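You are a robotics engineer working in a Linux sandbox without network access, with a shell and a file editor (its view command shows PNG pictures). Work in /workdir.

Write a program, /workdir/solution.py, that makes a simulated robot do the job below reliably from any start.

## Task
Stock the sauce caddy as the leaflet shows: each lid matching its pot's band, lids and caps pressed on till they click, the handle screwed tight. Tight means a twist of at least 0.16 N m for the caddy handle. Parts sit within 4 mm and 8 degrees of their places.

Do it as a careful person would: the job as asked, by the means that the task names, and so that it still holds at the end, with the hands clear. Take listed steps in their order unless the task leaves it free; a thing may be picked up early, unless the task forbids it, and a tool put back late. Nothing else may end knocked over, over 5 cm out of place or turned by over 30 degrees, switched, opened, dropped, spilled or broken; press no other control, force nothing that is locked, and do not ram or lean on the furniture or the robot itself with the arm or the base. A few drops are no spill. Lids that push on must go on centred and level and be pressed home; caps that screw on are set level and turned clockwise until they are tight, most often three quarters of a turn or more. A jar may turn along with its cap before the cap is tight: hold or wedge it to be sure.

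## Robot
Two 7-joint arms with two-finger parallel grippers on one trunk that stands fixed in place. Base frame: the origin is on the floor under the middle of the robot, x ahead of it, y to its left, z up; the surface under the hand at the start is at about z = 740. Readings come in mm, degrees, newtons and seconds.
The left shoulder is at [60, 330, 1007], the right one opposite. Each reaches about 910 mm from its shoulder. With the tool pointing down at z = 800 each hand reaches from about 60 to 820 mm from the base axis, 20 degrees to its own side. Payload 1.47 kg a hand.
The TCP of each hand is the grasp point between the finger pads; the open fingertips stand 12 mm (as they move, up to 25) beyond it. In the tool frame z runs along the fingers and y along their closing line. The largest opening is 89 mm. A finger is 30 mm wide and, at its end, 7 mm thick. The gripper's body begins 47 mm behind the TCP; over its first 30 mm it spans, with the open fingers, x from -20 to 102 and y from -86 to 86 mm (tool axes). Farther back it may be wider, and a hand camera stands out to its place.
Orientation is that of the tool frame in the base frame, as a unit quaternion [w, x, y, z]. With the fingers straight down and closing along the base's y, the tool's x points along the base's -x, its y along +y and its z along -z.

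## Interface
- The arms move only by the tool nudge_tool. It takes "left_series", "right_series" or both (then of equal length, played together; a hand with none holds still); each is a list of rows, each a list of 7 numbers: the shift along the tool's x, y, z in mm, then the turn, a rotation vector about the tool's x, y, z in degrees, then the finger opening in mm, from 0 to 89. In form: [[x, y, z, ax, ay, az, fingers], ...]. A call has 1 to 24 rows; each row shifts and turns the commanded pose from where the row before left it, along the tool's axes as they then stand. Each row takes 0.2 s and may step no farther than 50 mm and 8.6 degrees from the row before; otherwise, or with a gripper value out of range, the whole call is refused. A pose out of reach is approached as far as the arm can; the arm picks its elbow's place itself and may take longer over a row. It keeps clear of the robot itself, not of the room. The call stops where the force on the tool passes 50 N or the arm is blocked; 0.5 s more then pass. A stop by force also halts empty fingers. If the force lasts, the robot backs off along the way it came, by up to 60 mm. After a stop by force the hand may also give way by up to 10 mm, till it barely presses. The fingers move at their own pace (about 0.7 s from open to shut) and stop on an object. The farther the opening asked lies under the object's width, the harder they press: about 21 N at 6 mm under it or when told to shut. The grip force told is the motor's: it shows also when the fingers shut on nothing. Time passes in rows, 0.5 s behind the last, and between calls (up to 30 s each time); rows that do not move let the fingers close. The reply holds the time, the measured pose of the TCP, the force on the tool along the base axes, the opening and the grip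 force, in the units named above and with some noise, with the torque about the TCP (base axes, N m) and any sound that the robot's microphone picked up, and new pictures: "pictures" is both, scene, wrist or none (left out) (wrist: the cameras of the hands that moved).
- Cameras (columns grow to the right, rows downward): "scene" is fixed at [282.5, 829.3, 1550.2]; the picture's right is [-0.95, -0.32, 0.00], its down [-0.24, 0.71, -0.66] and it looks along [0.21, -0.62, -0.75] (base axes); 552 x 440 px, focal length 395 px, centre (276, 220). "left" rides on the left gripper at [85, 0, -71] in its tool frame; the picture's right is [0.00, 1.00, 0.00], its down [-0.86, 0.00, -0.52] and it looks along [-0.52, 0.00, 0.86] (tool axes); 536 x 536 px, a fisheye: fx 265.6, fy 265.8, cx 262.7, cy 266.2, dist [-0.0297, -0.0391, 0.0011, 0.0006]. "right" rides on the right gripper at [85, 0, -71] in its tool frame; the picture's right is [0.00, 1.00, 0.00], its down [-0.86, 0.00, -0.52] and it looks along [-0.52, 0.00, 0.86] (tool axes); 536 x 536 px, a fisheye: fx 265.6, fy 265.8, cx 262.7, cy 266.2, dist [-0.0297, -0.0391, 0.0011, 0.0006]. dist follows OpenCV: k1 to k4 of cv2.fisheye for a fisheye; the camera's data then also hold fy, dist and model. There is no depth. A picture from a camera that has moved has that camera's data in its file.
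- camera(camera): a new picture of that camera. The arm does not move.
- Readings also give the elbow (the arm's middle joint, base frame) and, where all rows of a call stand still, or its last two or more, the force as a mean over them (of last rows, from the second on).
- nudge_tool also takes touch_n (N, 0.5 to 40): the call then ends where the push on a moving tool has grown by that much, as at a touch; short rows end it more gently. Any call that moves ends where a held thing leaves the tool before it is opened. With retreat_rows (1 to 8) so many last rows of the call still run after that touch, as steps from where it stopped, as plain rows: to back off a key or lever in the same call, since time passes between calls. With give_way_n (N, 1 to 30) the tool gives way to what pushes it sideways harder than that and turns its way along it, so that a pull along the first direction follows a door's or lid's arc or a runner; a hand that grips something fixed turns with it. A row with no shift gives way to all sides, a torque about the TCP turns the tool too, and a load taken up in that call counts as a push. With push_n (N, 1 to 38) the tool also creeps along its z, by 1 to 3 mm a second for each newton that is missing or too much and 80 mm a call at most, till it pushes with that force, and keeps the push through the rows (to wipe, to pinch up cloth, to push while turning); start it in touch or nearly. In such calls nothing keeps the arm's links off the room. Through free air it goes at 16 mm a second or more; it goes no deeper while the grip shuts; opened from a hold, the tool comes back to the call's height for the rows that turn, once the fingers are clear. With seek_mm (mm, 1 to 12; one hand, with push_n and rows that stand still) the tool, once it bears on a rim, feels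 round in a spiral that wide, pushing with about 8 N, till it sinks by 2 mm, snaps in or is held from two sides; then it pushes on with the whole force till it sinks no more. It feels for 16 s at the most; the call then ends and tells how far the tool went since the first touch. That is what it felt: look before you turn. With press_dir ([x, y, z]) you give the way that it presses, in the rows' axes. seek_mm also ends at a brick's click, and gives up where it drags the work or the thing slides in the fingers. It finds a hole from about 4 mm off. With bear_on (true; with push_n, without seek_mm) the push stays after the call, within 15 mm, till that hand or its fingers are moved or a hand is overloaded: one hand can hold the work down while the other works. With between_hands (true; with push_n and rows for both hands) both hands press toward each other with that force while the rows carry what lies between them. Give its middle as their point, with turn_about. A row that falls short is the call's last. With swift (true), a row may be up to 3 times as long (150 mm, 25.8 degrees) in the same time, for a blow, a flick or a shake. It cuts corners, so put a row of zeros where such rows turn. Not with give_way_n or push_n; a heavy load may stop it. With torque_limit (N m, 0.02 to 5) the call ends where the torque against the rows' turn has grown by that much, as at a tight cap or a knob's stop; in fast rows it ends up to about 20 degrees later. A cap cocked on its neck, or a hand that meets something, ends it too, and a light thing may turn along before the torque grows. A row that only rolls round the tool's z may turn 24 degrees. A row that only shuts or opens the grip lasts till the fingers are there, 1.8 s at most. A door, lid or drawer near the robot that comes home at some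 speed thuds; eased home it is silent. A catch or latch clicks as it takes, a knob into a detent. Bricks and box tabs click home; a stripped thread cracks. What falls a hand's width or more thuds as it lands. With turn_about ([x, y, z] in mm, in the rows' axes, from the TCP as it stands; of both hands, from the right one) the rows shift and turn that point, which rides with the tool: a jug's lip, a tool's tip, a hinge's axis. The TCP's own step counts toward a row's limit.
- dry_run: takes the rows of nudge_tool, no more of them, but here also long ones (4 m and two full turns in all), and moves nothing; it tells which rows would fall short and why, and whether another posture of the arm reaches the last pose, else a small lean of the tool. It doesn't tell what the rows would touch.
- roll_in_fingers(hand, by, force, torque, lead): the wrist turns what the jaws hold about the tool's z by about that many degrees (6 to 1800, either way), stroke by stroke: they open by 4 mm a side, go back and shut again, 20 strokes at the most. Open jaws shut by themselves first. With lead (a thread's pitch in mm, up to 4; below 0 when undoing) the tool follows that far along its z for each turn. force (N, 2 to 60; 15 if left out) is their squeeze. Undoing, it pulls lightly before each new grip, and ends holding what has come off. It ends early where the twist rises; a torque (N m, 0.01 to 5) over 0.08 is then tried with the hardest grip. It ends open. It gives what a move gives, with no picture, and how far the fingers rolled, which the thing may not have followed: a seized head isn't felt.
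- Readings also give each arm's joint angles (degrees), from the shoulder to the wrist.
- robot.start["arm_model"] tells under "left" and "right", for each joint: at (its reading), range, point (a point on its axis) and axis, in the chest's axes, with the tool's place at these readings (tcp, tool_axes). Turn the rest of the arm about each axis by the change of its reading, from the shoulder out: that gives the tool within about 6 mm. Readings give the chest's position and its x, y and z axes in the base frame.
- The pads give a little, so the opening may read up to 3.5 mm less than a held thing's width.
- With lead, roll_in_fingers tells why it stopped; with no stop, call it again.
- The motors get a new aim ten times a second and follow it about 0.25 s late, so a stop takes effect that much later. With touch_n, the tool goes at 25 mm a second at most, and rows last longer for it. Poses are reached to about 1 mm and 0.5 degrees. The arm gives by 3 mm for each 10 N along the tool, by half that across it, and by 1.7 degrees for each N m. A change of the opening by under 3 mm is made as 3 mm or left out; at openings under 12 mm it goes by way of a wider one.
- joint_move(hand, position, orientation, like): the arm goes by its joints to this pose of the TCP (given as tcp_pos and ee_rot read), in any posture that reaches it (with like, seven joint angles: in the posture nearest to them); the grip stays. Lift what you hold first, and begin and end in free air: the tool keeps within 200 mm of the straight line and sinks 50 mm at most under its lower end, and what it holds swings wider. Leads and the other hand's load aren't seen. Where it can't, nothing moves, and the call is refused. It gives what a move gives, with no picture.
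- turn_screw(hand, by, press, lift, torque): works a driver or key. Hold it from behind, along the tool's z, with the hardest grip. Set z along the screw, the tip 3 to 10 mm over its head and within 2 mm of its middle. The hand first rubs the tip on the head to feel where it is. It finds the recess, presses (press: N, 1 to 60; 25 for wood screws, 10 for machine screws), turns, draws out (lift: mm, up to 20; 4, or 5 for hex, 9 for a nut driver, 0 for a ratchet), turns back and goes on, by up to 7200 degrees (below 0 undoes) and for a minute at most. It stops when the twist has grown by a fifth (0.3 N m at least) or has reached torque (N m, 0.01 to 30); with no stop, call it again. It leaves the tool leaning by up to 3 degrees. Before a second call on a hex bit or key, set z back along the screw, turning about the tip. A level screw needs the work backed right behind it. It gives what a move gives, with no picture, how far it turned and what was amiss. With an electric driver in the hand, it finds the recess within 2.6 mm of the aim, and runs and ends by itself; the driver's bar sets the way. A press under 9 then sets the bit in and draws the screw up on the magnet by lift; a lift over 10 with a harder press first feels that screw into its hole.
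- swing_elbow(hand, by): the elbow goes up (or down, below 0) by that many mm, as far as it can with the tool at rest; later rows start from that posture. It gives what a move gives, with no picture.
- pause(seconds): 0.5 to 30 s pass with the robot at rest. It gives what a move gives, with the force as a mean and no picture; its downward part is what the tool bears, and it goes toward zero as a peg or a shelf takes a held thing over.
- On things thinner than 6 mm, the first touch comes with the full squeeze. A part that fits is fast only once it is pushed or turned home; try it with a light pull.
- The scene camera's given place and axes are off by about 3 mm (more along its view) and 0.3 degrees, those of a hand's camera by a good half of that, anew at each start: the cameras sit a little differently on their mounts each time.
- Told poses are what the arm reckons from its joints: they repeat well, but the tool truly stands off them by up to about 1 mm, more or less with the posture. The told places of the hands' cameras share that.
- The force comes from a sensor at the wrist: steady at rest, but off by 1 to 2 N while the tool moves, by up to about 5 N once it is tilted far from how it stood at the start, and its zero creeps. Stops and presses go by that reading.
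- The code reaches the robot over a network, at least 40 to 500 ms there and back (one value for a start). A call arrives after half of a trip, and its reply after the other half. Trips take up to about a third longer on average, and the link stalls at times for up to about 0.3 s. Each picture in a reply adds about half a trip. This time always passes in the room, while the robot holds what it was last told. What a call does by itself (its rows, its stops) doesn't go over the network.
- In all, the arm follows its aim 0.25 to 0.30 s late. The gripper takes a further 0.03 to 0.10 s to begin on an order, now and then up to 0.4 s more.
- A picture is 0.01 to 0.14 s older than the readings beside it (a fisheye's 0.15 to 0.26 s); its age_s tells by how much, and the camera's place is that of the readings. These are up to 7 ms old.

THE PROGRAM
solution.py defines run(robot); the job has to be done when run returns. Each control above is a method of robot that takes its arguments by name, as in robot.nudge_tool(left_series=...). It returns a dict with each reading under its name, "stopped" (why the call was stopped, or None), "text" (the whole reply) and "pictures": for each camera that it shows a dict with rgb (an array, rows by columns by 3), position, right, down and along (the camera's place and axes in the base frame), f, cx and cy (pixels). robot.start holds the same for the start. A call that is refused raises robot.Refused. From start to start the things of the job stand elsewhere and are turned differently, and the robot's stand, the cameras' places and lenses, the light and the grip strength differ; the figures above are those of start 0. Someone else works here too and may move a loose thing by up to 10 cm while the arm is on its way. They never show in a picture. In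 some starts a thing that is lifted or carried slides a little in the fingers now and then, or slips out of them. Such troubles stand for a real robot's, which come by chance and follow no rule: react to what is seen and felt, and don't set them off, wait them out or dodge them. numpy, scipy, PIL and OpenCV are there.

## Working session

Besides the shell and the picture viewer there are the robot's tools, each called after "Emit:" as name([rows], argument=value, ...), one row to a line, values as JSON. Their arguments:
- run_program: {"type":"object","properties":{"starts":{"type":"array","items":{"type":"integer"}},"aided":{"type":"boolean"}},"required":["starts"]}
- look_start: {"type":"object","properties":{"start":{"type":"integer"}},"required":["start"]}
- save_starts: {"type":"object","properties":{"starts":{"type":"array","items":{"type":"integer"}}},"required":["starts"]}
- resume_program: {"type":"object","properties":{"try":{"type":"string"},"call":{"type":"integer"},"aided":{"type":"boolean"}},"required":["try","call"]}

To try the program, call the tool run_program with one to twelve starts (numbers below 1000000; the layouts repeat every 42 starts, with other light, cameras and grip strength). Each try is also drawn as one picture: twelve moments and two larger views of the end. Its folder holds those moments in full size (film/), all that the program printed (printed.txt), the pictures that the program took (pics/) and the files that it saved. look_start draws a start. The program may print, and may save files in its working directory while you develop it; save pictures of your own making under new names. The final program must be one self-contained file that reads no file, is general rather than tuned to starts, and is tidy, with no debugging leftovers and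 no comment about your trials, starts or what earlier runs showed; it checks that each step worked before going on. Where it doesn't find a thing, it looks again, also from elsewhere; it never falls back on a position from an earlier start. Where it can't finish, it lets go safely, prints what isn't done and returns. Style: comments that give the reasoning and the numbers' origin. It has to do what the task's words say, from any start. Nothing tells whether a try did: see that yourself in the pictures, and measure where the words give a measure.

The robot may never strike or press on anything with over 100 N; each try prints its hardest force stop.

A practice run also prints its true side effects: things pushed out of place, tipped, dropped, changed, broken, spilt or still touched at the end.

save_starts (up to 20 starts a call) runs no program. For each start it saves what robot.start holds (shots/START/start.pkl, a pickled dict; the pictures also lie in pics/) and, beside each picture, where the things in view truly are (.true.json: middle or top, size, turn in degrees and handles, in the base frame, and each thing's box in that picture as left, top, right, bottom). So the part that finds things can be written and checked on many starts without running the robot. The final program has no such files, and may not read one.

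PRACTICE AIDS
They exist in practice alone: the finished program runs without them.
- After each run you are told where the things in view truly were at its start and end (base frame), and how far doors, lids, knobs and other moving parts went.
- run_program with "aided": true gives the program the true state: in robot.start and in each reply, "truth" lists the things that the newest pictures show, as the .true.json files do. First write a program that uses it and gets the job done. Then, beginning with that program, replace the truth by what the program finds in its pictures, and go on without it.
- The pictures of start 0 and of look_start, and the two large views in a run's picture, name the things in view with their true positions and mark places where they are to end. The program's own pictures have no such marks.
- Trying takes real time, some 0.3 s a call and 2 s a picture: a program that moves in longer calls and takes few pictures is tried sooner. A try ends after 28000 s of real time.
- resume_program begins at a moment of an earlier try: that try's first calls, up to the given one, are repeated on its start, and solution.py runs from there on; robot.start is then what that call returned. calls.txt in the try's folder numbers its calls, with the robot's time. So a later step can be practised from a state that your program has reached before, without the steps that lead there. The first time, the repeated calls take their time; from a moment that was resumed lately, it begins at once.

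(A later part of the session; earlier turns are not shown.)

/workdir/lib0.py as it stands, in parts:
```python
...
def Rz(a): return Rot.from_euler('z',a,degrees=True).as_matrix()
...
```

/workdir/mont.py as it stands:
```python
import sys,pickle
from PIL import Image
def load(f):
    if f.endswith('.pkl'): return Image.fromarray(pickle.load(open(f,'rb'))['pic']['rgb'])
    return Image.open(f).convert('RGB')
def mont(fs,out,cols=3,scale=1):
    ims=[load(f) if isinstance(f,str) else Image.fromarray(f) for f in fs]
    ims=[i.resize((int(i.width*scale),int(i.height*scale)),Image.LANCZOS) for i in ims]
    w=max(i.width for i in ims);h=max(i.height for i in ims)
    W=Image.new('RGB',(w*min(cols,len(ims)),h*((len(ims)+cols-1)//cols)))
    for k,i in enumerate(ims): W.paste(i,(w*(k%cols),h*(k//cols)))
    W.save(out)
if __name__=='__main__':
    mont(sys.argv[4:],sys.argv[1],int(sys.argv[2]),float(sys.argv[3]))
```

```bash
cd /workdir && cat solution.py && cat survey_prog.py && cat ov.py && ls runs sv | head -100
```

```text
import numpy as np, pickle, cv2
from scipy.spatial.transform import Rotation as Rot
def quat2R(q): return Rot.from_quat([q[1],q[2],q[3],q[0]]).as_matrix()
def Rz(a): return Rot.from_euler('z',a,degrees=True).as_matrix()
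def Ry(a): return Rot.from_euler('y',a,degrees=True).as_matrix()
def Rx(a): return Rot.from_euler('x',a,degrees=True).as_matrix()
DOWN=np.diag([-1.,1,-1])
class B:
    def __init__(s,robot): s.r=robot; s.st=robot.start; s.w={'left':89,'right':89}; s.n=0
    def pose(s,h): return np.array(s.st[h+'_tcp_pos']),quat2R(s.st[h+'_ee_rot'])
    def move(s,h,p,R,w=None,step=45,**k):
        if w is not None: s.w[h]=w
        p0,R0=s.pose(h); p=np.array(p,float)
        rv=Rot.from_matrix(R0.T@R).as_rotvec()
        n=int(max(1,np.ceil(np.linalg.norm(p-p0)/step),np.ceil(np.degrees(np.linalg.norm(rv))/8)))
        rows=[]
        for i in range(n):
            Ri=R0@Rot.from_rotvec(rv*i/n).as_matrix()
            rows.append([*map(float,Ri.T@(p-p0)/n),*map(float,np.degrees(rv)/n),s.w[h]])
        for i in range(0,n,24):
            s.st=s.r.nudge_tool(**{h+'_series':rows[i:i+24]},**k)
            if s.st['stopped']: print('STOP',s.st['stopped']); break
        return s.st
    def pic(s,c,name):
        r=s.r.camera(camera=c)
        pickle.dump({'pic':r['pictures'][c],'truth':r.get('truth')},open(name+'.pkl','wb'))
        return r
def run(robot):
    b=B(robot)
    T={t['name']:t for t in robot.start['truth']}
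    cx,cy,_=T['sauce caddy']['centre']
    pics=[robot.start['pictures'][k] for k in ('left','right')]
    def tgt(h,dx,dy,z):
        s=1 if h=='left' else -1
        p=np.array([cx+dx,cy+s*(dy+85)]); sh=np.array([60,330*s]); d=p-sh; n=np.linalg.norm(d)
        p=sh+d*np.clip(n,250,660)/n
        return np.array([*p,z]),Rz(90*s)@DOWN
    for dx,dy,z in ((-90,130,1000),(-90,300,980),(-80,460,980),(130,460,1000),(130,300,1010),(110,130,1030)):
        rows={}
        g={h:tgt(h,dx,dy,z) for h in ('left','right')}
        n=12 if len(pics)==2 else 9
        for h in g:
            p0,R0=b.pose(h); p,R=g[h]
            rv=Rot.from_matrix(R0.T@R).as_rotvec()
            rows[h+'_series']=[[*map(float,(R0@Rot.from_rotvec(rv*i/n).as_matrix()).T@(p-p0)/n),*map(float,np.degrees(rv)/n),89] for i in range(n)]+[[0,0,0,0,0,0,89]]*2
        b.st=robot.nudge_tool(**rows,pictures='wrist')
        print(b.st['time_s'],b.st['stopped'],[(np.round(b.pose(h)[0]-g[h][0]).tolist(),b.st[h+'_joint angles']) for h in g])
        pics+=[b.st['pictures'][k] for k in ('left','right')]
    pickle.dump({'pics':pics,'truth':robot.start['truth'],'scene':robot.start['pictures']['scene']},open('survey.pkl','wb'))

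    print(robot.start['left_joint angles'],robot.start['right_joint angles'])
    r=robot.dry_run(left_series=[[0,0,-20,0,0,0,89],[0,900,0,0,0,0,89]]); print({k:v for k,v in r.items() if k!='truth'})
    r=robot.dry_run(left_series=[[0,0,-20,0,0,0,89]]); print({k:v for k,v in r.items() if k!='truth'})
    for h,y,q in (('right',-400,[0,.7071,.7071,0]),('left',400,[0,-.7071,.7071,0])):
        r=robot.joint_move(hand=h,position=[420,y,1000],orientation=q,like=[0,-10,0,120,0,70,-90]); print(r['time_s'],r['stopped'],r[h+'_joint angles'],r[h+'_tcp_pos'],r[h+'_ee_rot'],r[h+'_elbow'])
import numpy as np, pickle, cv2
from scipy.spatial.transform import Rotation as Rot
def quat2R(q): return Rot.from_quat([q[1],q[2],q[3],q[0]]).as_matrix()
def Rz(a): return Rot.from_euler('z',a,degrees=True).as_matrix()
def Ry(a): return Rot.from_euler('y',a,degrees=True).as_matrix()
def Rx(a): return Rot.from_euler('x',a,degrees=True).as_matrix()
DOWN=np.diag([-1.,1,-1])
class B:
    def __init__(s,robot): s.r=robot; s.st=robot.start; s.w={'left':89,'right':89}; s.n=0
    def pose(s,h): return np.array(s.st[h+'_tcp_pos']),quat2R(s.st[h+'_ee_rot'])
    def move(s,h,p,R,w=None,step=45,**k):
        if w is not None: s.w[h]=w
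        p0,R0=s.pose(h); p=np.array(p,float)
        rv=Rot.from_matrix(R0.T@R).as_rotvec()
        n=int(max(1,np.ceil(np.linalg.norm(p-p0)/step),np.ceil(np.degrees(np.linalg.norm(rv))/8)))
        rows=[]
        for i in range(n):
            Ri=R0@Rot.from_rotvec(rv*i/n).as_matrix()
            rows.append([*map(float,Ri.T@(p-p0)/n),*map(float,np.degrees(rv)/n),s.w[h]])
        for i in range(0,n,24):
            s.st=s.r.nudge_tool(**{h+'_series':rows[i:i+24]},**k)
            if s.st['stopped']: print('STOP',s.st['stopped']); break
        return s.st
    def pic(s,c,name):
        r=s.r.camera(camera=c)
        pickle.dump({'pic':r['pictures'][c],'truth':r.get('truth')},open(name+'.pkl','wb'))
        return r
def run(robot):
    b=B(robot)
    T={t['name']:t for t in robot.start['truth']}
    cx,cy,_=T['sauce caddy']['centre']
    pics=[robot.start['pictures'][k] for k in ('left','right')]
    def tgt(h,dx,dy,z):
        s=1 if h=='left' else -1
        p=np.array([cx+dx,cy+s*(dy+85)]); sh=np.array([60,330*s]); d=p-sh; n=np.linalg.norm(d)
        p=sh+d*np.clip(n,250,660)/n
        return np.array([*p,z]),Rz(90*s)@DOWN
    for dx,dy,z in ((-90,130,1000),(-90,300,980),(-80,460,980),(130,460,1000),(130,300,1010),(110,130,1030)):
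        rows={}
        g={h:tgt(h,dx,dy,z) for h in ('left','right')}
        n=12 if len(pics)==2 else 9
        for h in g:
            p0,R0=b.pose(h); p,R=g[h]
            rv=Rot.from_matrix(R0.T@R).as_rotvec()
            rows[h+'_series']=[[*map(float,(R0@Rot.from_rotvec(rv*i/n).as_matrix()).T@(p-p0)/n),*map(float,np.degrees(rv)/n),89] for i in range(n)]+[[0,0,0,0,0,0,89]]*2
        b.st=robot.nudge_tool(**rows,pictures='wrist')
        pics+=[b.st['pictures'][k] for k in ('left','right')]
    pickle.dump({'pics':pics,'truth':robot.start['truth'],'scene':robot.start['pictures']['scene']},open('survey.pkl','wb'))
from geo import *
from mont import mont
import sys
o=[]
for s in sys.argv[1:]:
    D=pickle.load(open(f'sv/{s}.pkl','rb')); cx,cy,_=D['truth'][0]['centre']
    m=mosaic(D['pics'][2:14],750,cx-270,cx+370,cy-620,cy+620,1.9)
    m=(255*(m/255.)**.75).astype(np.uint8)
    cv2.putText(m,s,(5,20),0,.7,(255,255,0),2); o.append(m)
mont(o,'v/a.png',3)
runs:
002_start1
005_start0
006_start0
007_start0
007_start1
008_start10
008_start11
008_start12
008_start13
008_start2
008_start3
008_start4
008_start5
008_start6
008_start7
008_start8
008_start9
009_start8
010_start14
010_start15
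010_start16
010_start17
010_start18
010_start19
010_start20
010_start21
010_start22
010_start23
010_start24
010_start5
011_start25
011_start26
011_start27
011_start28
011_start29
011_start30
011_start31
011_start32
011_start33
011_start34
011_start35
011_start36
012_start37
012_start38
012_start39
012_start40
012_start41
013_start14

sv:
0.pkl
1.pkl
10.pkl
11.pkl
12.pkl
13.pkl
14.pkl
15.pkl
16.pkl
17.pkl
18.pkl
19.pkl
2.pkl
20.pkl
21.pkl
22.pkl
23.pkl
24.pkl
25.pkl
26.pkl
27.pkl
28.pkl
29.pkl
3.pkl
30.pkl
31.pkl
32.pkl
33.pkl
34.pkl
35.pkl
36.pkl
37.pkl
38.pkl
39.pkl
4.pkl
40.pkl
41.pkl
5.pkl
6.pkl
7.pkl
8.pkl
9.pkl
```

View /workdir/start0/pics/000_scene.png

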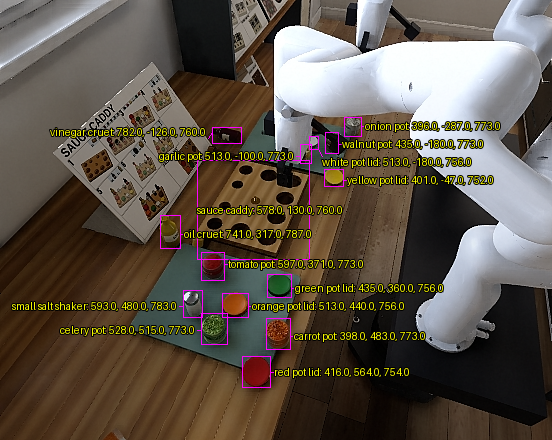

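```bash
cd /workdir && ls runs/009_start8 runs/005_start0 runs/006_start0 && python3 -c "
from geo import *
from mont import mont
D=pickle.load(open('sv/8.pkl','rb'))
mont([p['rgb'] for p in D['pics'][2:14]],'v/a.png',4,0.9)
for t in D['truth']: print(t)
"
```

```text
runs/005_start0:
calls.txt
film
film.png
l0.pkl
l1.pkl
l2.pkl
l3.pkl
l4.pkl
l5.pkl
pics
printed.txt
r0.pkl
r1.pkl
s0.pkl
solution.py

runs/006_start0:
calls.txt
film
film.png
l0.pkl
l1.pkl
l2.pkl
l3.pkl
l4.pkl
l5.pkl
l6.pkl
l7.pkl
l8.pkl
pics
printed.txt
solution.py

runs/009_start8:
c0.pkl
c1.pkl
c2.pkl
calls.txt
film
film.png
handle0.pkl
handle1.pkl
lid_grip.pkl
lid_hover.pkl
lid_on.pkl
lid_over.pkl
lid_push.pkl
lid_touch.pkl
oil0.pkl
oil1.pkl
onion0.pkl
onion1.pkl
pics
pot_grip.pkl
pot_hover.pkl
pot_in.pkl
pot_over.pkl
printed.txt
salt0.pkl
salt1.pkl
solution.py
vin0.pkl
vin1.pkl
ycap0.pkl
ycap1.pkl
{'name': 'sauce caddy', 'centre': [535.0, 194.0, 760.0], 'size': [300.0, 216.0, 40.0], 'yaw': -91.0, 'tilt': 0, 'foot_top_z': [740.0, 780.0]}
{'name': 'carrot pot', 'centre': [385.0, 490.0, 773.0], 'size': [49.0, 49.0, 46.0], 'yaw': -90.0, 'tilt': 0, 'foot_top_z': [750.0, 796.0]}
{'name': 'celery pot', 'centre': [468.0, 600.0, 773.0], 'size': [49.0, 49.0, 46.0], 'yaw': -165.0, 'tilt': 0, 'foot_top_z': [750.0, 796.0]}
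{'name': 'onion pot', 'centre': [354.0, -307.0, 764.0], 'size': [49.0, 49.0, 46.0], 'yaw': -174.0, 'tilt': 90, 'foot_top_z': [730.0, 798.0]}
{'name': 'garlic pot', 'centre': [466.0, -25.0, 773.0], 'size': [49.0, 49.0, 46.0], 'yaw': 15.0, 'tilt': 0, 'foot_top_z': [750.0, 796.0]}
{'name': 'tomato pot', 'centre': [480.0, 397.0, 773.0], 'size': [49.0, 49.0, 46.0], 'yaw': 46.0, 'tilt': 0, 'foot_top_z': [750.0, 796.0]}
{'name': 'walnut pot', 'centre': [336.0, -178.0, 773.0], 'size': [49.0, 49.0, 46.0], 'yaw': -89.0, 'tilt': 0, 'foot_top_z': [750.0, 796.0]}
{'name': 'oil cruet', 'centre': [718.0, 678.0, 760.0], 'size': [40.0, 40.0, 95.0], 'yaw': 138.0, 'tilt': 90, 'foot_top_z': [731.0, 788.0]}
{'name': 'vinegar cruet', 'centre': [723.0, -213.0, 760.0], 'size': [40.0, 40.0, 95.0], 'yaw': 89.0, 'tilt': 90, 'foot_top_z': [732.0, 787.0]}
{'name': 'small salt shaker', 'centre': [543.0, 530.0, 783.0], 'size': [32.0, 32.0, 66.0], 'yaw': -90.0, 'tilt': 0, 'foot_top_z': [750.0, 816.0]}
{'name': 'small pepper shaker', 'centre': [513.0, -213.0, 783.0], 'size': [32.0, 32.0, 66.0], 'yaw': -43.0, 'tilt': 0, 'foot_top_z': [750.0, 816.0]}
{'name': 'orange pot lid', 'centre': [553.0, 618.0, 755.0], 'size': [56.0, 56.0, 12.0], 'yaw': -89.0, 'tilt': 21, 'foot_top_z': [740.0, 771.0]}
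{'name': 'green pot lid', 'centre': [345.0, 387.0, 754.0], 'size': [56.0, 56.0, 12.0], 'yaw': 117.0, 'tilt': 18, 'foot_top_z': [739.0, 770.0]}
{'name': 'white pot lid', 'centre': [449.0, -138.0, 756.0], 'size': [56.0, 56.0, 12.0], 'yaw': -91.0, 'tilt': 0, 'foot_top_z': [750.0, 762.0]}
{'name': 'yellow pot lid', 'centre': [360.0, -9.0, 755.0], 'size': [56.0, 56.0, 12.0], 'yaw': -11.0, 'tilt': 20, 'foot_top_z': [738.0, 772.0]}
{'name': 'red pot lid', 'centre': [364.0, 587.0, 756.0], 'size': [56.0, 56.0, 12.0], 'yaw': 80.0, 'tilt': 0, 'foot_top_z': [750.0, 762.0]}
```

View /workdir/v/a.png

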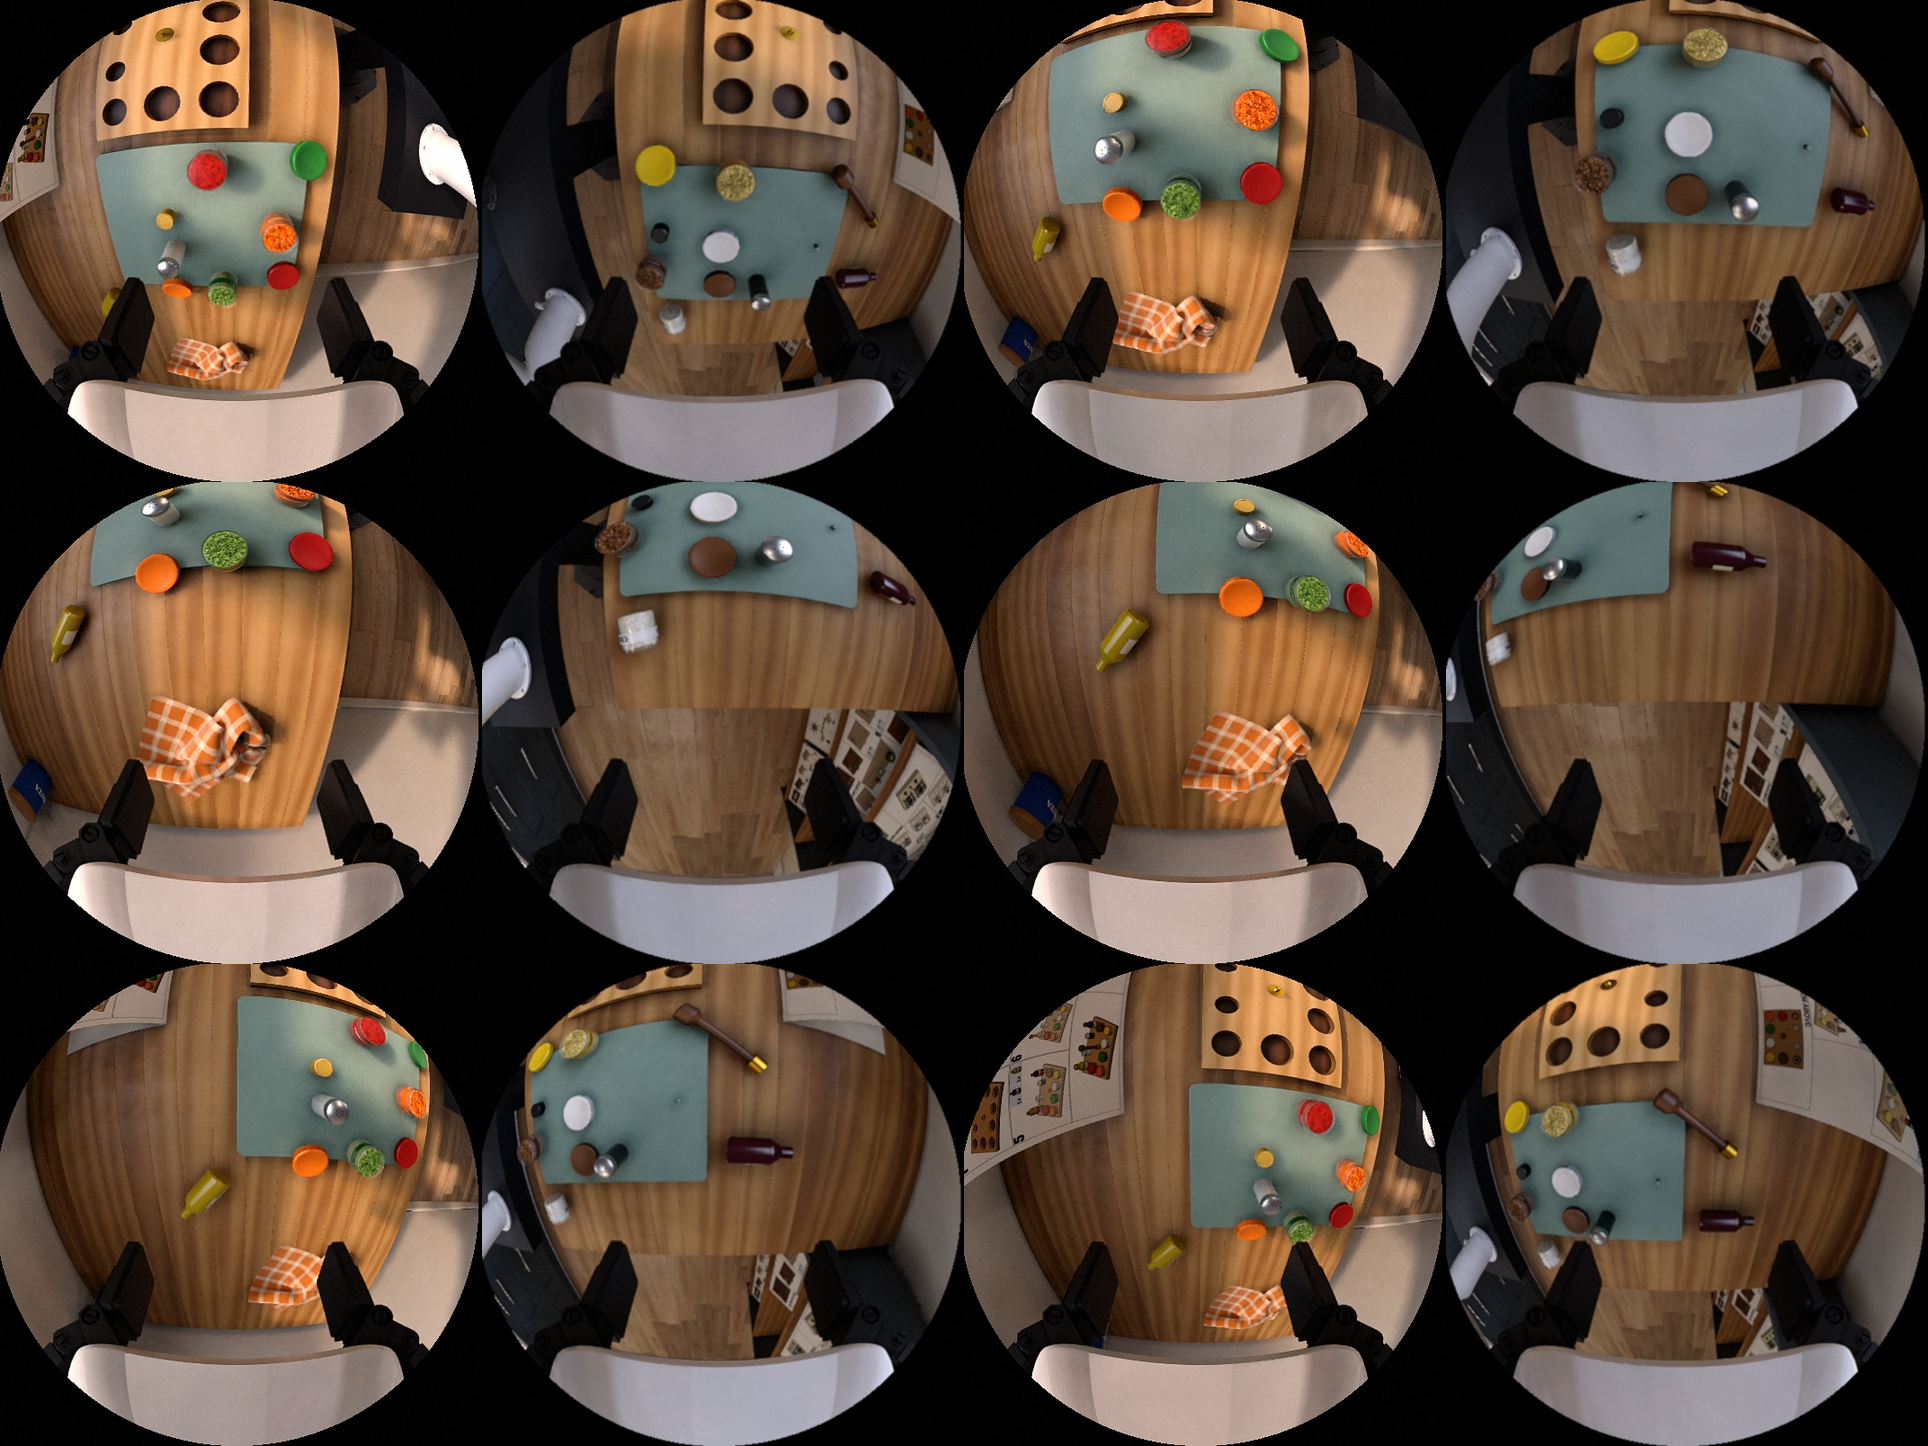

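```bash
cd /workdir && cd runs/009_start8 && python3 ../../mont.py ../../v/a.png 4 0.9 c0.pkl c1.pkl pot_hover.pkl pot_over.pkl lid_over.pkl salt0.pkl ycap0.pkl ycap1.pkl oil1.pkl onion1.pkl handle1.pkl vin1.pkl
```

```text
(no output)
```

View /workdir/v/a.png

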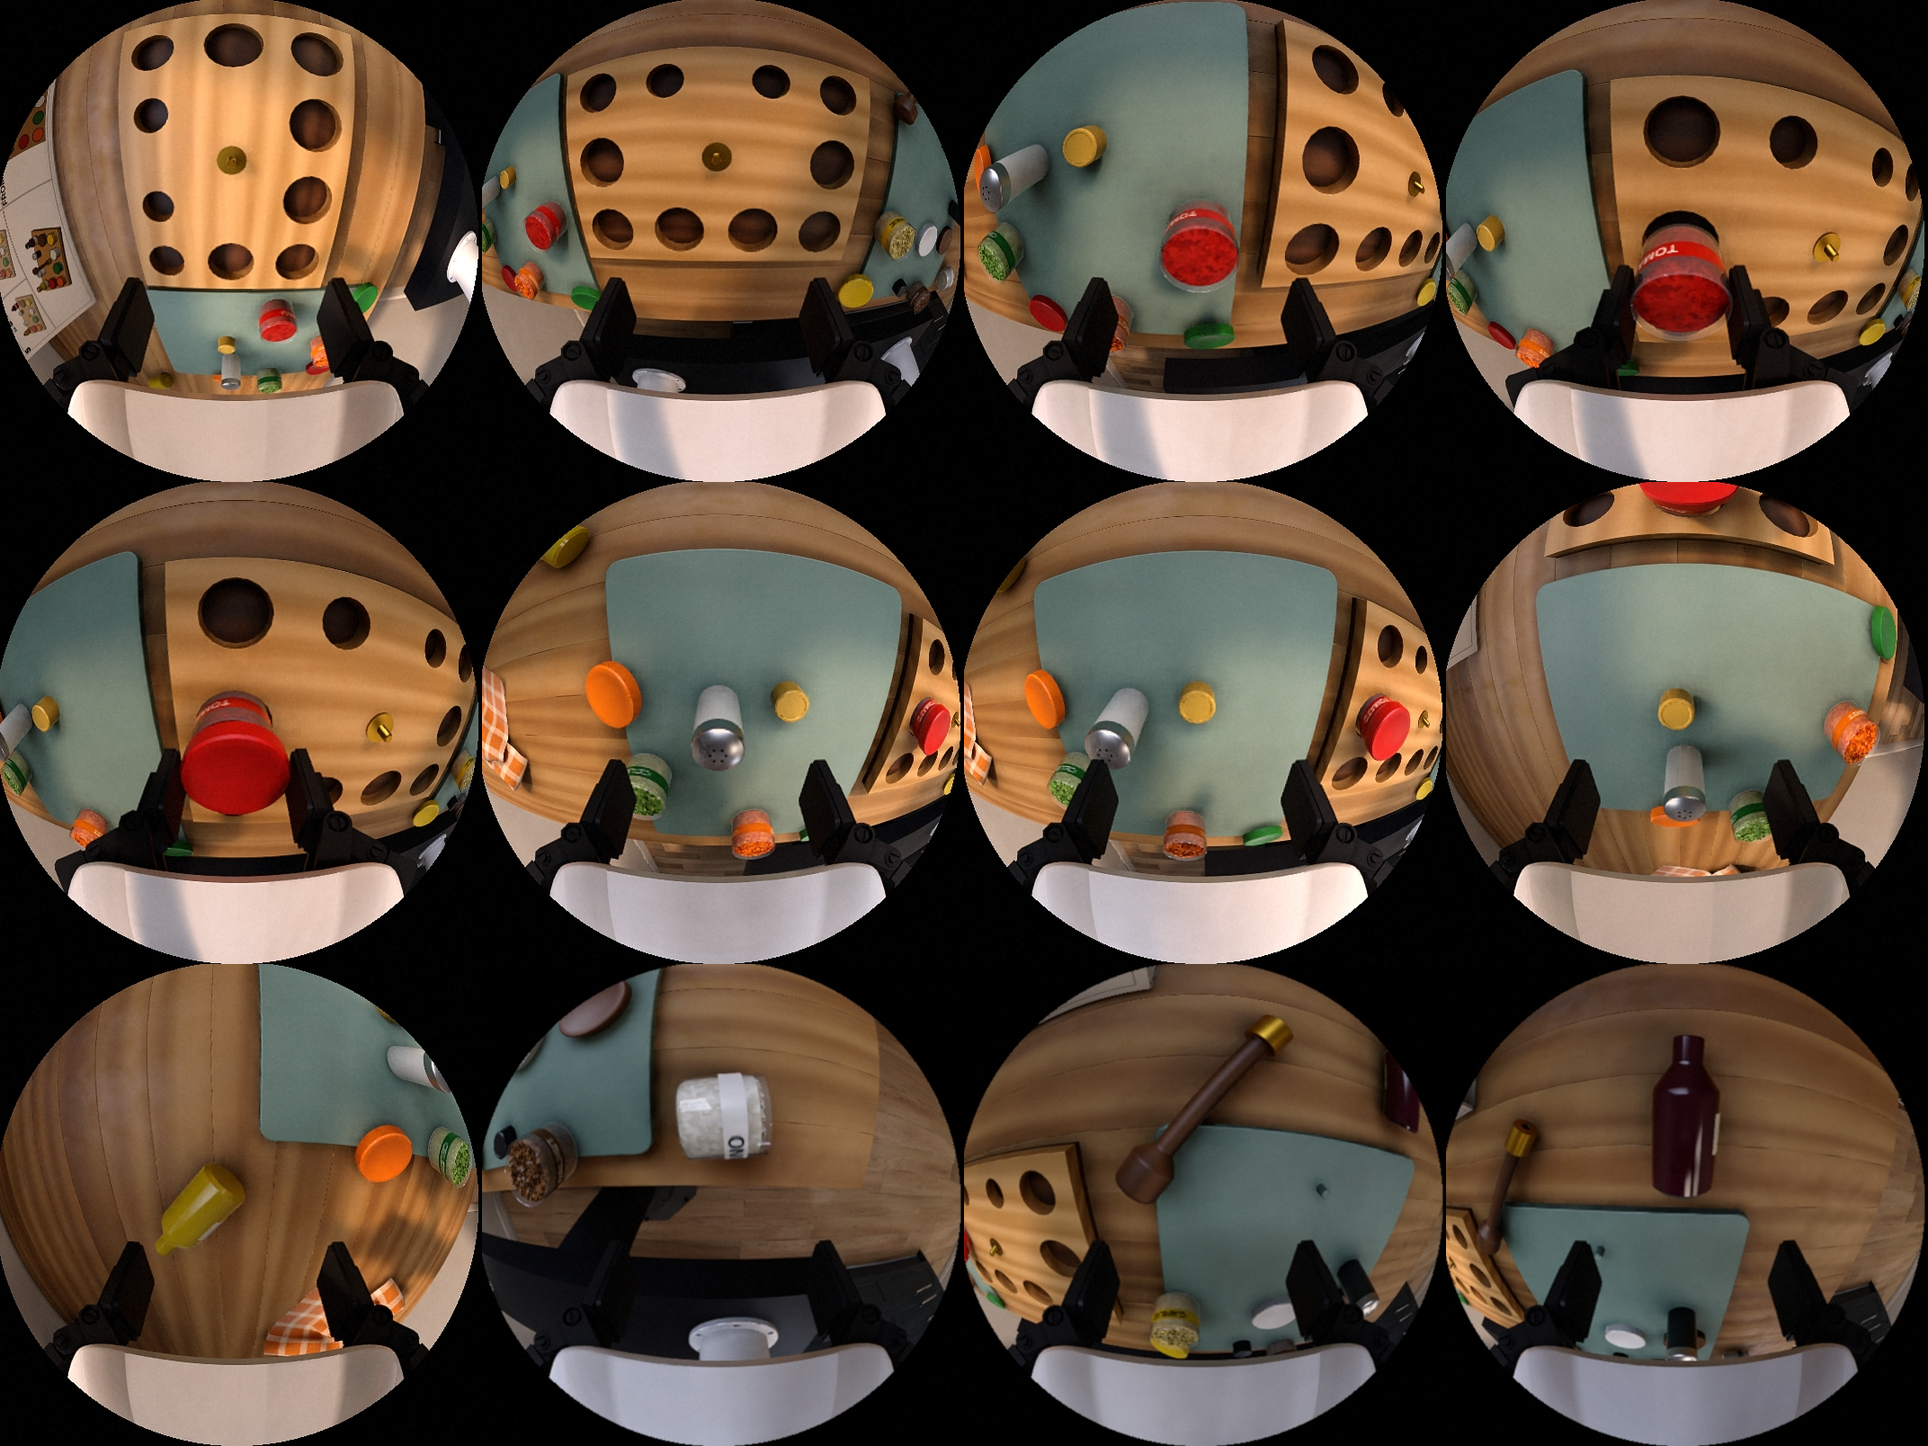

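```bash
cd /workdir && mkdir -p src && python3 -c "
import pickle,numpy as np
S=pickle.load(open('shots/0/start.pkl','rb'))
print([k for k in S])
import json
print(S['arm_model'])
for s in range(42):
    S=pickle.load(open(f'shots/{s}/start.pkl','rb'))
    print(s,np.round(S['chest position']),np.round(S['left_tcp_pos']),np.round(S['right_tcp_pos']),np.round(S['left_joint angles']).astype(int),np.round(S['right_joint angles']).astype(int))
"
```

```text
['stopped', 'text', 'time_s', 'left_tcp_pos', 'left_ee_rot', 'left_contact_force', 'left_ft_torque', 'left_width', 'left_gripper_force', 'left_joint angles', 'left_elbow', 'right_tcp_pos', 'right_ee_rot', 'right_contact_force', 'right_ft_torque', 'right_width', 'right_gripper_force', 'right_joint angles', 'right_elbow', 'chest position', 'chest axes', 'pictures', 'arm_model']
{'left': {'at': [80.76, -22.61, -56.92, 124.11, -20.1, 69.86, -146.83], 'range': [[-175.0, 175.0], [-116.0, 118.0], [-175.0, 175.0], [-3.0, 181.0], [-175.0, 175.0], [-95.0, 178.0], [-175.0, 175.0]], 'point': [[60.0, 330.0, 0.0], [60.0, 330.0, 0.0], [41.9, 441.2, 270.5], [89.6, 422.1, 281.5], [394.4, 255.0, 232.1], [394.4, 255.0, 232.1], [458.1, 213.5, 135.1]], 'axis': [[0.0, 0.0, -1.0], [0.987, 0.1606, 0.0], [0.0617, -0.3794, -0.9232], [0.4145, 0.8511, -0.3221], [-0.7864, 0.5131, 0.3439], [0.5467, 0.8373, 0.0006], [-0.0007, -0.0003, 1.0]], 'slides': [False, False, False, False, False, False, False], 'tcp': [458.2, 213.5, -14.7], 'tool_axes': [[-1.0, -0.0005, -0.0007], [-0.0005, 1.0, 0.0003], [0.0007, 0.0003, -1.0]]}, 'right': {'at': [50.51, -17.49, -12.52, 114.39, -3.97, 82.85, -140.91], 'range': [[-175.0, 175.0], [-116.0, 118.0], [-175.0, 175.0], [-3.0, 181.0], [-175.0, 175.0], [-95.0, 178.0], [-175.0, 175.0]], 'point': [[60.0, -330.0, 0.0], [60.0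, -330.0, 0.0], [4.0, -397.9, 279.5], [43.9, -367.5, 294.9], [318.6, -151.3, 328.2], [318.6, -151.3, 328.2], [377.7, -103.8, 231.0]], 'axis': [[0.0, 0.0, 1.0], [-0.7718, 0.6359, 0.0], [-0.1911, -0.2319, 0.9538], [-0.622, 0.7803, 0.0651], [0.7705, 0.6247, -0.1266], [-0.6301, 0.7765, -0.0036], [0.0006, -0.0042, -1.0]], 'slides': [False, False, False, False, False, False, False], 'tcp': [377.8, -104.4, 81.2], 'tool_axes': [[-1.0, 0.0005, -0.0006], [0.0005, 1.0, -0.0042], [0.0006, -0.0042, -1.0]]}}
0 [  -0.   -0. 1007.] [458. 214. 992.] [ 378. -104. 1088.] [  81  -23  -57  124  -20   70 -147] [  50  -18  -12  114   -4   83 -141]
1 [  -0.    0. 1007.] [ 372.  122. 1076.] [ 425. -182. 1074.] [  61  -22  -22  119   -8   82 -138] [  83  -28  -48  116  -20   84 -139]
2 [   0.    0. 1007.] [ 439.  147. 1005.] [ 478. -320. 1025.] [  40  -11  -13  122   -3   69 -152] [  70  -25  -58  119  -22   76 -160]
3 [   0.   -0. 1007.] [ 406.  222. 1037.] [ 484. -112. 1009.] [  82  -39  -49  126  -29   83 -135] [  22    0    5  110    0   70 -153]
4 [   0.   -0. 1007.] [ 448.  114. 1023.] [ 410. -215. 1074.] [  32   -6   -3  115    0   72 -151] [  79  -34  -45  119  -23   86 -139]
5 [  -0.    0. 1007.] [ 391.   26. 1079.] [ 406. -376. 1064.] [  37   -6    5  105    0   81 -138] [-62 -36  40 124  23  85 150]
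6 [   0.   -0. 1007.] [ 425.  184. 1014.] [ 443. -135. 1000.] [  39  -17  -15  126   -5   71 -154] [  53  -10  -24  121   -4   68 -149]
7 [   0.   -0. 1007.] [ 432.  166. 1046.] [ 481. -238.  984.] [  40  -15  -14  119   -4   75 -153] [  78  -17  -60  122  -16   67 -154]
8 [  -0.   -0. 1007.] [ 411.  212. 1038.] [ 440. -144.  991.] [  38  -22  -16  126   -6   75 -156] [  84  -17  -52  123  -14   68 -142]
9 [  -0.   -0. 1007.] [ 439.  145. 1063.] [ 384. -259. 1070.] [  44  -12  -16  113   -3   78 -151] [  73  -43  -41  125  -27   90 -140]
10 [  -0.   -0. 1007.] [ 379.  265. 1093.] [ 383.  -83. 1058.] [  59  -37  -33  123  -19   90 -148] [  45  -14   -7  117   -2   77 -141]
11 [  -0.   -0. 1007.] [ 382.   85. 1068.] [ 378. -266. 1094.] [  42  -14   -4  115   -1   79 -142] [  74  -45  -40  122  -27   94 -139]
12 [   0.    0. 1007.] [ 417.  200. 1026.] [ 434. -162. 1062.] [  38  -20  -16  126   -6   73 -155] [  85  -24  -50  115  -18   81 -140]
13 [   0.   -0. 1007.] [ 452.  100. 1010.] [ 503. -299.  998.] [  27   -4    3  115    0   70 -150] [  81  -20  -69  118  -19   70 -160]
14 [  -0.    0. 1007.] [453.  96. 997.] [ 484. -378. 1030.] [  27   -3    3  116    0   68 -150] [-60 -16  48 117  12  74 163]
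15 [   0.   -0. 1007.] [ 388.   48. 1092.] [ 404. -343. 1092.] [  37   -9    4  106    1   83 -140] [  87  -60  -48  117  -42  107 -137]
16 [  -0.    0. 1007.] [ 411.  212. 1079.] [ 380.  -93. 1060.] [  85  -37  -48  118  -26   89 -136] [  45  -16   -7  118   -2   78 -142]
17 [   0.    0. 1007.] [ 414.  206. 1067.] [ 438. -148. 1008.] [  38  -21  -15  120   -5   80 -156] [  83  -18  -51  121  -15   71 -142]
18 [  -0.   -0. 1007.] [ 462.  -23. 1005.] [ 446. -377. 1066.] [  35   11    7   97   -2   72 -138] [-61 -26  43 118  18  82 157]
19 [  -0.   -0. 1007.] [ 438.  151. 1034.] [ 434. -162. 1050.] [  71  -16  -41  118  -11   74 -145] [  86  -24  -51  117  -19   79 -139]
20 [   0.    0. 1007.] [ 385.   72. 1060.] [ 442. -255. 1002.] [  40  -12   -1  115    0   78 -141] [  84  -38  -58  126  -33   78 -140]
21 [   0.    0. 1007.] [ 375.  115. 1069.] [ 423. -327. 1056.] [  61  -21  -22  119   -8   80 -138] [-64 -39  48 123  28  86 154]
22 [   0.    0. 1007.] [ 435.  158. 1033.] [ 536. -245.  982.] [  40  -13  -14  120   -3   73 -152] [ -69   24   90  111  -25   71 -151]
23 [   0.   -0. 1007.] [481. 180. 986.] [ 469. -302. 1030.] [  34   -5  -14  119   -1   66 -159] [  68  -25  -54  120  -20   77 -158]
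24 [  -0.   -0. 1007.] [ 390.   30. 1093.] [ 395. -241. 1054.] [  35   -6    7  103    1   83 -138] [  75  -40  -44  126  -26   86 -139]
25 [  -0.    0. 1007.] [ 431.  168. 1010.] [ 523. -324. 1008.] [  39  -14  -14  124   -4   70 -153] [ -85   34  102  111  -34   79 -152]
26 [  -0.    0. 1007.] [ 428.  178. 1079.] [ 483. -264. 1004.] [  39  -16  -14  115   -4   81 -154] [  74  -19  -58  120  -17   71 -157]
27 [   0.    0. 1007.] [ 427.  178. 1036.] [ 549. -209.  992.] [  39  -16  -15  122   -4   74 -154] [ -58   38   91  104  -39   80 -138]
28 [  -0.    0. 1007.] [ 556.   31. 1012.] [ 490. -422.  995.] [   4   24   34   82  -14   78 -140] [-60 -10  45 120   7  68 162]
29 [   0.   -0. 1007.] [ 441.  140. 1018.] [ 461. -230.  998.] [  40  -10  -13  119   -2   71 -152] [  93  -36  -65  122  -33   77 -138]
30 [  -0.   -0. 1007.] [515.  99. 984.] [ 376. -270. 1084.] [   4    8   24  105   -4   68 -150] [  73  -46  -40  124  -28   94 -139]
31 [  -0.    0. 1007.] [ 440.  142. 1038.] [ 409. -216. 1092.] [  40  -11  -13  117   -2   74 -152] [  80  -34  -45  116  -23   90 -139]
32 [   0.   -0. 1007.] [ 373.  120. 1084.] [ 416. -203. 1020.] [  61  -21  -22  117   -8   83 -138] [  80  -32  -49  127  -24   77 -138]
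33 [   0.    0. 1007.] [513. 197. 988.] [ 404. -226. 1036.] [  10    0    6  114    0   67 -164] [  78  -38  -46  127  -26   82 -138]
34 [  -0.    0. 1007.] [ 381.   92. 1060.] [ 446. -295. 1025.] [  38  -16   -2  118    0   78 -143] [  66  -30  -50  124  -23   77 -154]
35 [  -0.    0. 1007.] [ 382.   86. 1071.] [ 484. -368. 1024.] [  49  -15  -11  115   -3   80 -140] [-70 -20  56 118  18  74 160]
36 [  -0.   -0. 1007.] [ 371.  126. 1088.] [ 402. -228. 1063.] [  61  -23  -22  118   -8   84 -139] [  77  -37  -44  123  -25   86 -139]
37 [   0.   -0. 1007.] [ 428.  178. 1074.] [ 375. -112. 1081.] [  39  -16  -14  116   -4   80 -154] [  48  -19  -11  117   -4   82 -142]
38 [  -0.    0. 1007.] [ 377.  108. 1072.] [ 514. -211.  989.] [  44  -18   -8  118   -2   80 -143] [ -71   26   97  113  -27   73 -144]
39 [   0.   -0. 1007.] [ 451.  104. 1032.] [ 569. -315. 1023.] [  28   -5    2  112    0   73 -150] [ 112  -40  -86   98  -40   86 -150]
40 [  -0.   -0. 1007.] [ 567.  312. 1004.] [ 445. -126. 1037.] [ 113  -50  -82  100  -49   90 -144] [  43   -9  -14  114   -2   74 -150]
41 [  -0.   -0. 1007.] [ 371.  125. 1091.] [ 426. -181. 1051.] [  61  -22  -22  117   -8   84 -139] [  83  -28  -49  119  -21   80 -139]
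```

```bash
cd /workdir && cat > t1.py <<'E'
from geo import *
from lib0 import Rz
H={'oil':(-111,74),'salt':(-45,74),'pep':(45,74),'vin':(111,74),'tom':(-111,2),'stud':(0,2),'wal':(111,2),'car':(-111,-72),'cel':(-37,-72),'oni':(37,-72),'gar':(111,-72)}
side={'oil':1,'salt':1,'tom':1,'car':1,'cel':1}
for s in range(42):
    D=pickle.load(open(f'sv/{s}.pkl','rb')); t=D['truth'][0]; C=np.array(t['centre'])
    out=[]
    for k,(x,y) in H.items():
        p=(C+Rz(t['yaw'])@[x,y,0])[:2]; sd=side.get(k,-1)
        d=np.linalg.norm(p-[60,330*sd]); e=np.linalg.norm(p-[60,-330*sd])
        if d>700: out.append(f'{k}:{d:.0f}/{e:.0f}')
    far=[f"{u['name'][:6]}:{min(np.hypot(u['centre'][0]-60,u['centre'][1]-330),np.hypot(u['centre'][0]-60,u['centre'][1]+330)):.0f}t{u['tilt']}" for u in D['truth'][1:] if not 220<min(np.hypot(u['centre'][0]-60,u['centre'][1]-330),np.hypot(u['centre'][0]-60,u['centre'][1]+330))<700]
    print(s,C,t['yaw'],out,far)
E
python3 t1.py
```

```text
0 [578. 130. 760.] -90.0 ['pep:723/641'] ['vinega:750t90']
1 [564.  58. 760.] -177.0 ['oil:706/697'] []
2 [617.  83. 760.] -3.0 ['pep:776/631', 'vin:826/695', 'wal:783/713', 'gar:744/739'] []
3 [428. 130. 760.] -90.0 [] ['green :213t0']
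4 [536.  72. 760.] -92.0 [] []
5 [428. -20. 760.] -90.0 [] ['yellow:217t1', 'red po:189t15']
6 [531. 194. 760.] 175.0 ['stud:703/491', 'oni:743/445', 'gar:708/371'] ['oil cr:714t0', 'vinega:720t0']
7 [559. 148. 760.] -164.0 [] []
8 [535. 194. 760.] -91.0 ['pep:727/578', 'stud:709/496'] ['oil cr:744t90']
9 [438.  39. 760.] -91.0 [] ['onion :186t0', 'walnut:173t21']
10 [429. 183. 760.] 2.0 ['pep:718/418', 'vin:760/482', 'wal:707/500'] ['onion :214t19', 'green :206t16']
11 [591.  24. 760.] 173.0 ['oil:744/686', 'tom:717/725'] ['oil cr:707t57']
12 [572. 147. 760.] -4.0 ['pep:785/573', 'vin:830/639', 'stud:701/543', 'wal:781/651', 'gar:735/671'] []
13 [421.  82. 760.] -86.0 [] ['carrot:205t0', 'onion :208t0', 'green :194t0']
14 [528.  30. 760.] -90.0 [] []
15 [531.  40. 760.] -92.0 [] []
16 [578. 180. 760.] -90.0 ['pep:753/623', 'vin:714/647', 'stud:728/541'] []
17 [537. 156. 760.] 3.0 ['pep:765/527', 'vin:813/592', 'wal:768/611', 'gar:725/638'] []
18 [399. -37. 760.] 179.0 [] ['carrot:187t0']
19 [555. 126. 760.] 95.0 ['wal:745/492', 'oni:753/586', 'gar:799/564'] []
20 [393.  39. 760.] -98.0 [] []
21 [532.  38. 760.] -177.0 [] []
22 [646.  25. 760.] -89.0 ['salt:708/772', 'pep:730/747', 'vin:706/781'] ['oil cr:808t90']
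23 [526.  75. 760.] -90.0 [] []
24 [402.  17. 760.] -10.0 [] ['carrot:204t0']
25 [488. 104. 760.] -15.0 ['vin:731/584'] []
26 [500.  81. 760.] -87.0 [] []
27 [518.  99. 760.] -176.0 [] []
28 [388. -16. 760.] -4.0 [] ['walnut:213t0']
29 [478.  80. 760.] -90.0 [] []
30 [432.  28. 760.] -90.0 [] ['green :188t18']
31 [491.  90. 760.] -88.0 [] ['onion :219t19']
32 [480. 156. 760.] -170.0 [] []
33 [554.  81. 760.] -88.0 [] ['vinega:704t0']
34 [428.  27. 760.] -95.0 [] ['onion :216t0', 'walnut:194t0', 'green :204t18']
35 [441.  28. 760.] -93.0 [] ['tomato:217t0']
36 [450.  80. 760.] -164.0 [] []
37 [344. 135. 760.] -89.0 [] ['onion :192t0']
38 [413.  80. 760.] 6.0 [] ['onion :213t0']
39 [646.  41. 760.] -92.0 ['salt:706/780', 'pep:734/739', 'vin:705/770'] []
40 [552. 186. 760.] -90.0 ['pep:736/597', 'stud:714/515'] []
41 [530.  79. 760.] -89.0 [] []
```

```bash
cd /workdir && cat > t2.py <<'E'
from geo import *
np.set_printoptions(precision=2,suppress=True,linewidth=200)
for s in (0,3,8,11,17,24,30,39):
    D=pickle.load(open(f'sv/{s}.pkl','rb'))
    for cam in (0,1):
        o=[]
        for c in D['pics'][2+cam::2][:6:2]:
            l=np.log(cv2.GaussianBlur(c['rgb'].astype(np.float32),(0,0),1)+4)
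            f=np.stack([l[...,0]-l[...,1],l[...,2]-l[...,1],l[...,1]],-1)
            v,u=np.mgrid[:536,:536]; ok=(np.hypot(u-263,v-266)<200)&(v<300)
            m=ok&(f[...,0]<-.08)&(abs(f[...,1])<.25); w=ok&(f[...,0]>.2)&(f[...,1]<-.2)
            o+=[np.median(f[m],0) if m.sum()>50 else np.zeros(3),np.median(f[w],0)]
        print(s,cam,*o)
E
python3 t2.py
```

```text
0 0 [-0.23 -0.06  4.8 ] [ 0.29 -0.5   4.38] [-0.23 -0.07  4.77] [ 0.31 -0.53  4.6 ] [-0.24 -0.08  4.73] [ 0.39 -0.65  4.3 ]
0 1 [-0.18 -0.1   4.5 ] [ 0.34 -0.51  4.29] [-0.19 -0.11  4.44] [ 0.37 -0.53  4.32] [-0.17 -0.11  4.4 ] [ 0.46 -0.69  3.94]
3 0 [-0.19 -0.09  4.56] [ 0.33 -0.52  4.2 ] [-0.16 -0.11  4.75] [ 0.34 -0.57  4.64] [-0.16 -0.12  4.84] [ 0.38 -0.63  3.89]
3 1 [-0.2  -0.1   4.41] [ 0.35 -0.56  4.35] [-0.23 -0.1   4.34] [ 0.34 -0.51  4.19] [-0.2  -0.1   4.43] [ 0.39 -0.57  4.05]
8 0 [-0.13 -0.06  4.9 ] [ 0.37 -0.43  4.62] [-0.14 -0.07  4.61] [ 0.39 -0.5   4.76] [-0.16 -0.06  4.8 ] [ 0.38 -0.48  4.47]
8 1 [-0.19 -0.01  4.67] [ 0.3  -0.36  4.37] [-0.18 -0.01  4.77] [ 0.31 -0.4   4.47] [-0.19 -0.01  4.78] [ 0.35 -0.42  4.3 ]
11 0 [-0.27  0.05  4.6 ] [ 0.26 -0.33  4.3 ] [-0.27  0.04  4.35] [ 0.3  -0.38  4.25] [-0.29  0.04  4.53] [ 0.31 -0.41  4.14]
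11 1 [-0.18 -0.03  4.39] [ 0.31 -0.36  4.15] [-0.16 -0.04  4.58] [ 0.3  -0.41  4.43] [-0.15 -0.04  4.58] [ 0.34 -0.42  4.28]
17 0 [-0.25  0.    4.47] [ 0.3  -0.36  4.16] [-0.23 -0.01  4.26] [ 0.34 -0.44  4.09] [-0.26 -0.01  4.4 ] [ 0.38 -0.53  3.96]
17 1 [-0.2  -0.02  4.55] [ 0.31 -0.38  4.23] [-0.22 -0.01  4.49] [ 0.3  -0.4   4.43] [-0.21 -0.02  4.55] [ 0.38 -0.48  4.17]
24 0 [-0.17 -0.01  4.6 ] [ 0.34 -0.44  4.51] [-0.19  0.02  4.64] [ 0.36 -0.44  4.5 ] [-0.23  0.02  4.58] [ 0.33 -0.42  4.25]
24 1 [-0.28  0.06  4.57] [ 0.25 -0.35  4.36] [-0.27  0.05  4.23] [ 0.28 -0.36  4.2 ] [-0.32  0.05  4.49] [ 0.3  -0.4   4.12]
30 0 [-0.24  0.01  4.85] [ 0.27 -0.43  4.58] [-0.23 -0.    4.86] [ 0.28 -0.41  4.5 ] [-0.28  0.    4.69] [ 0.27 -0.43  4.32]
30 1 [-0.24  0.    4.66] [ 0.29 -0.42  4.46] [-0.25 -0.    4.36] [ 0.3  -0.42  4.28] [-0.26 -0.01  4.64] [ 0.33 -0.45  4.18]
39 0 [-0.12 -0.09  5.03] [ 0.31 -0.41  4.59] [-0.18 -0.1   4.2 ] [ 0.34 -0.51  4.69] [-0.14 -0.09  4.85] [ 0.32 -0.45  4.43]
39 1 [-0.12 -0.12  4.76] [ 0.32 -0.44  4.42] [-0.19 -0.06  4.53] [ 0.31 -0.42  4.41] [-0.18 -0.08  4.65] [ 0.34 -0.45  4.27]
```

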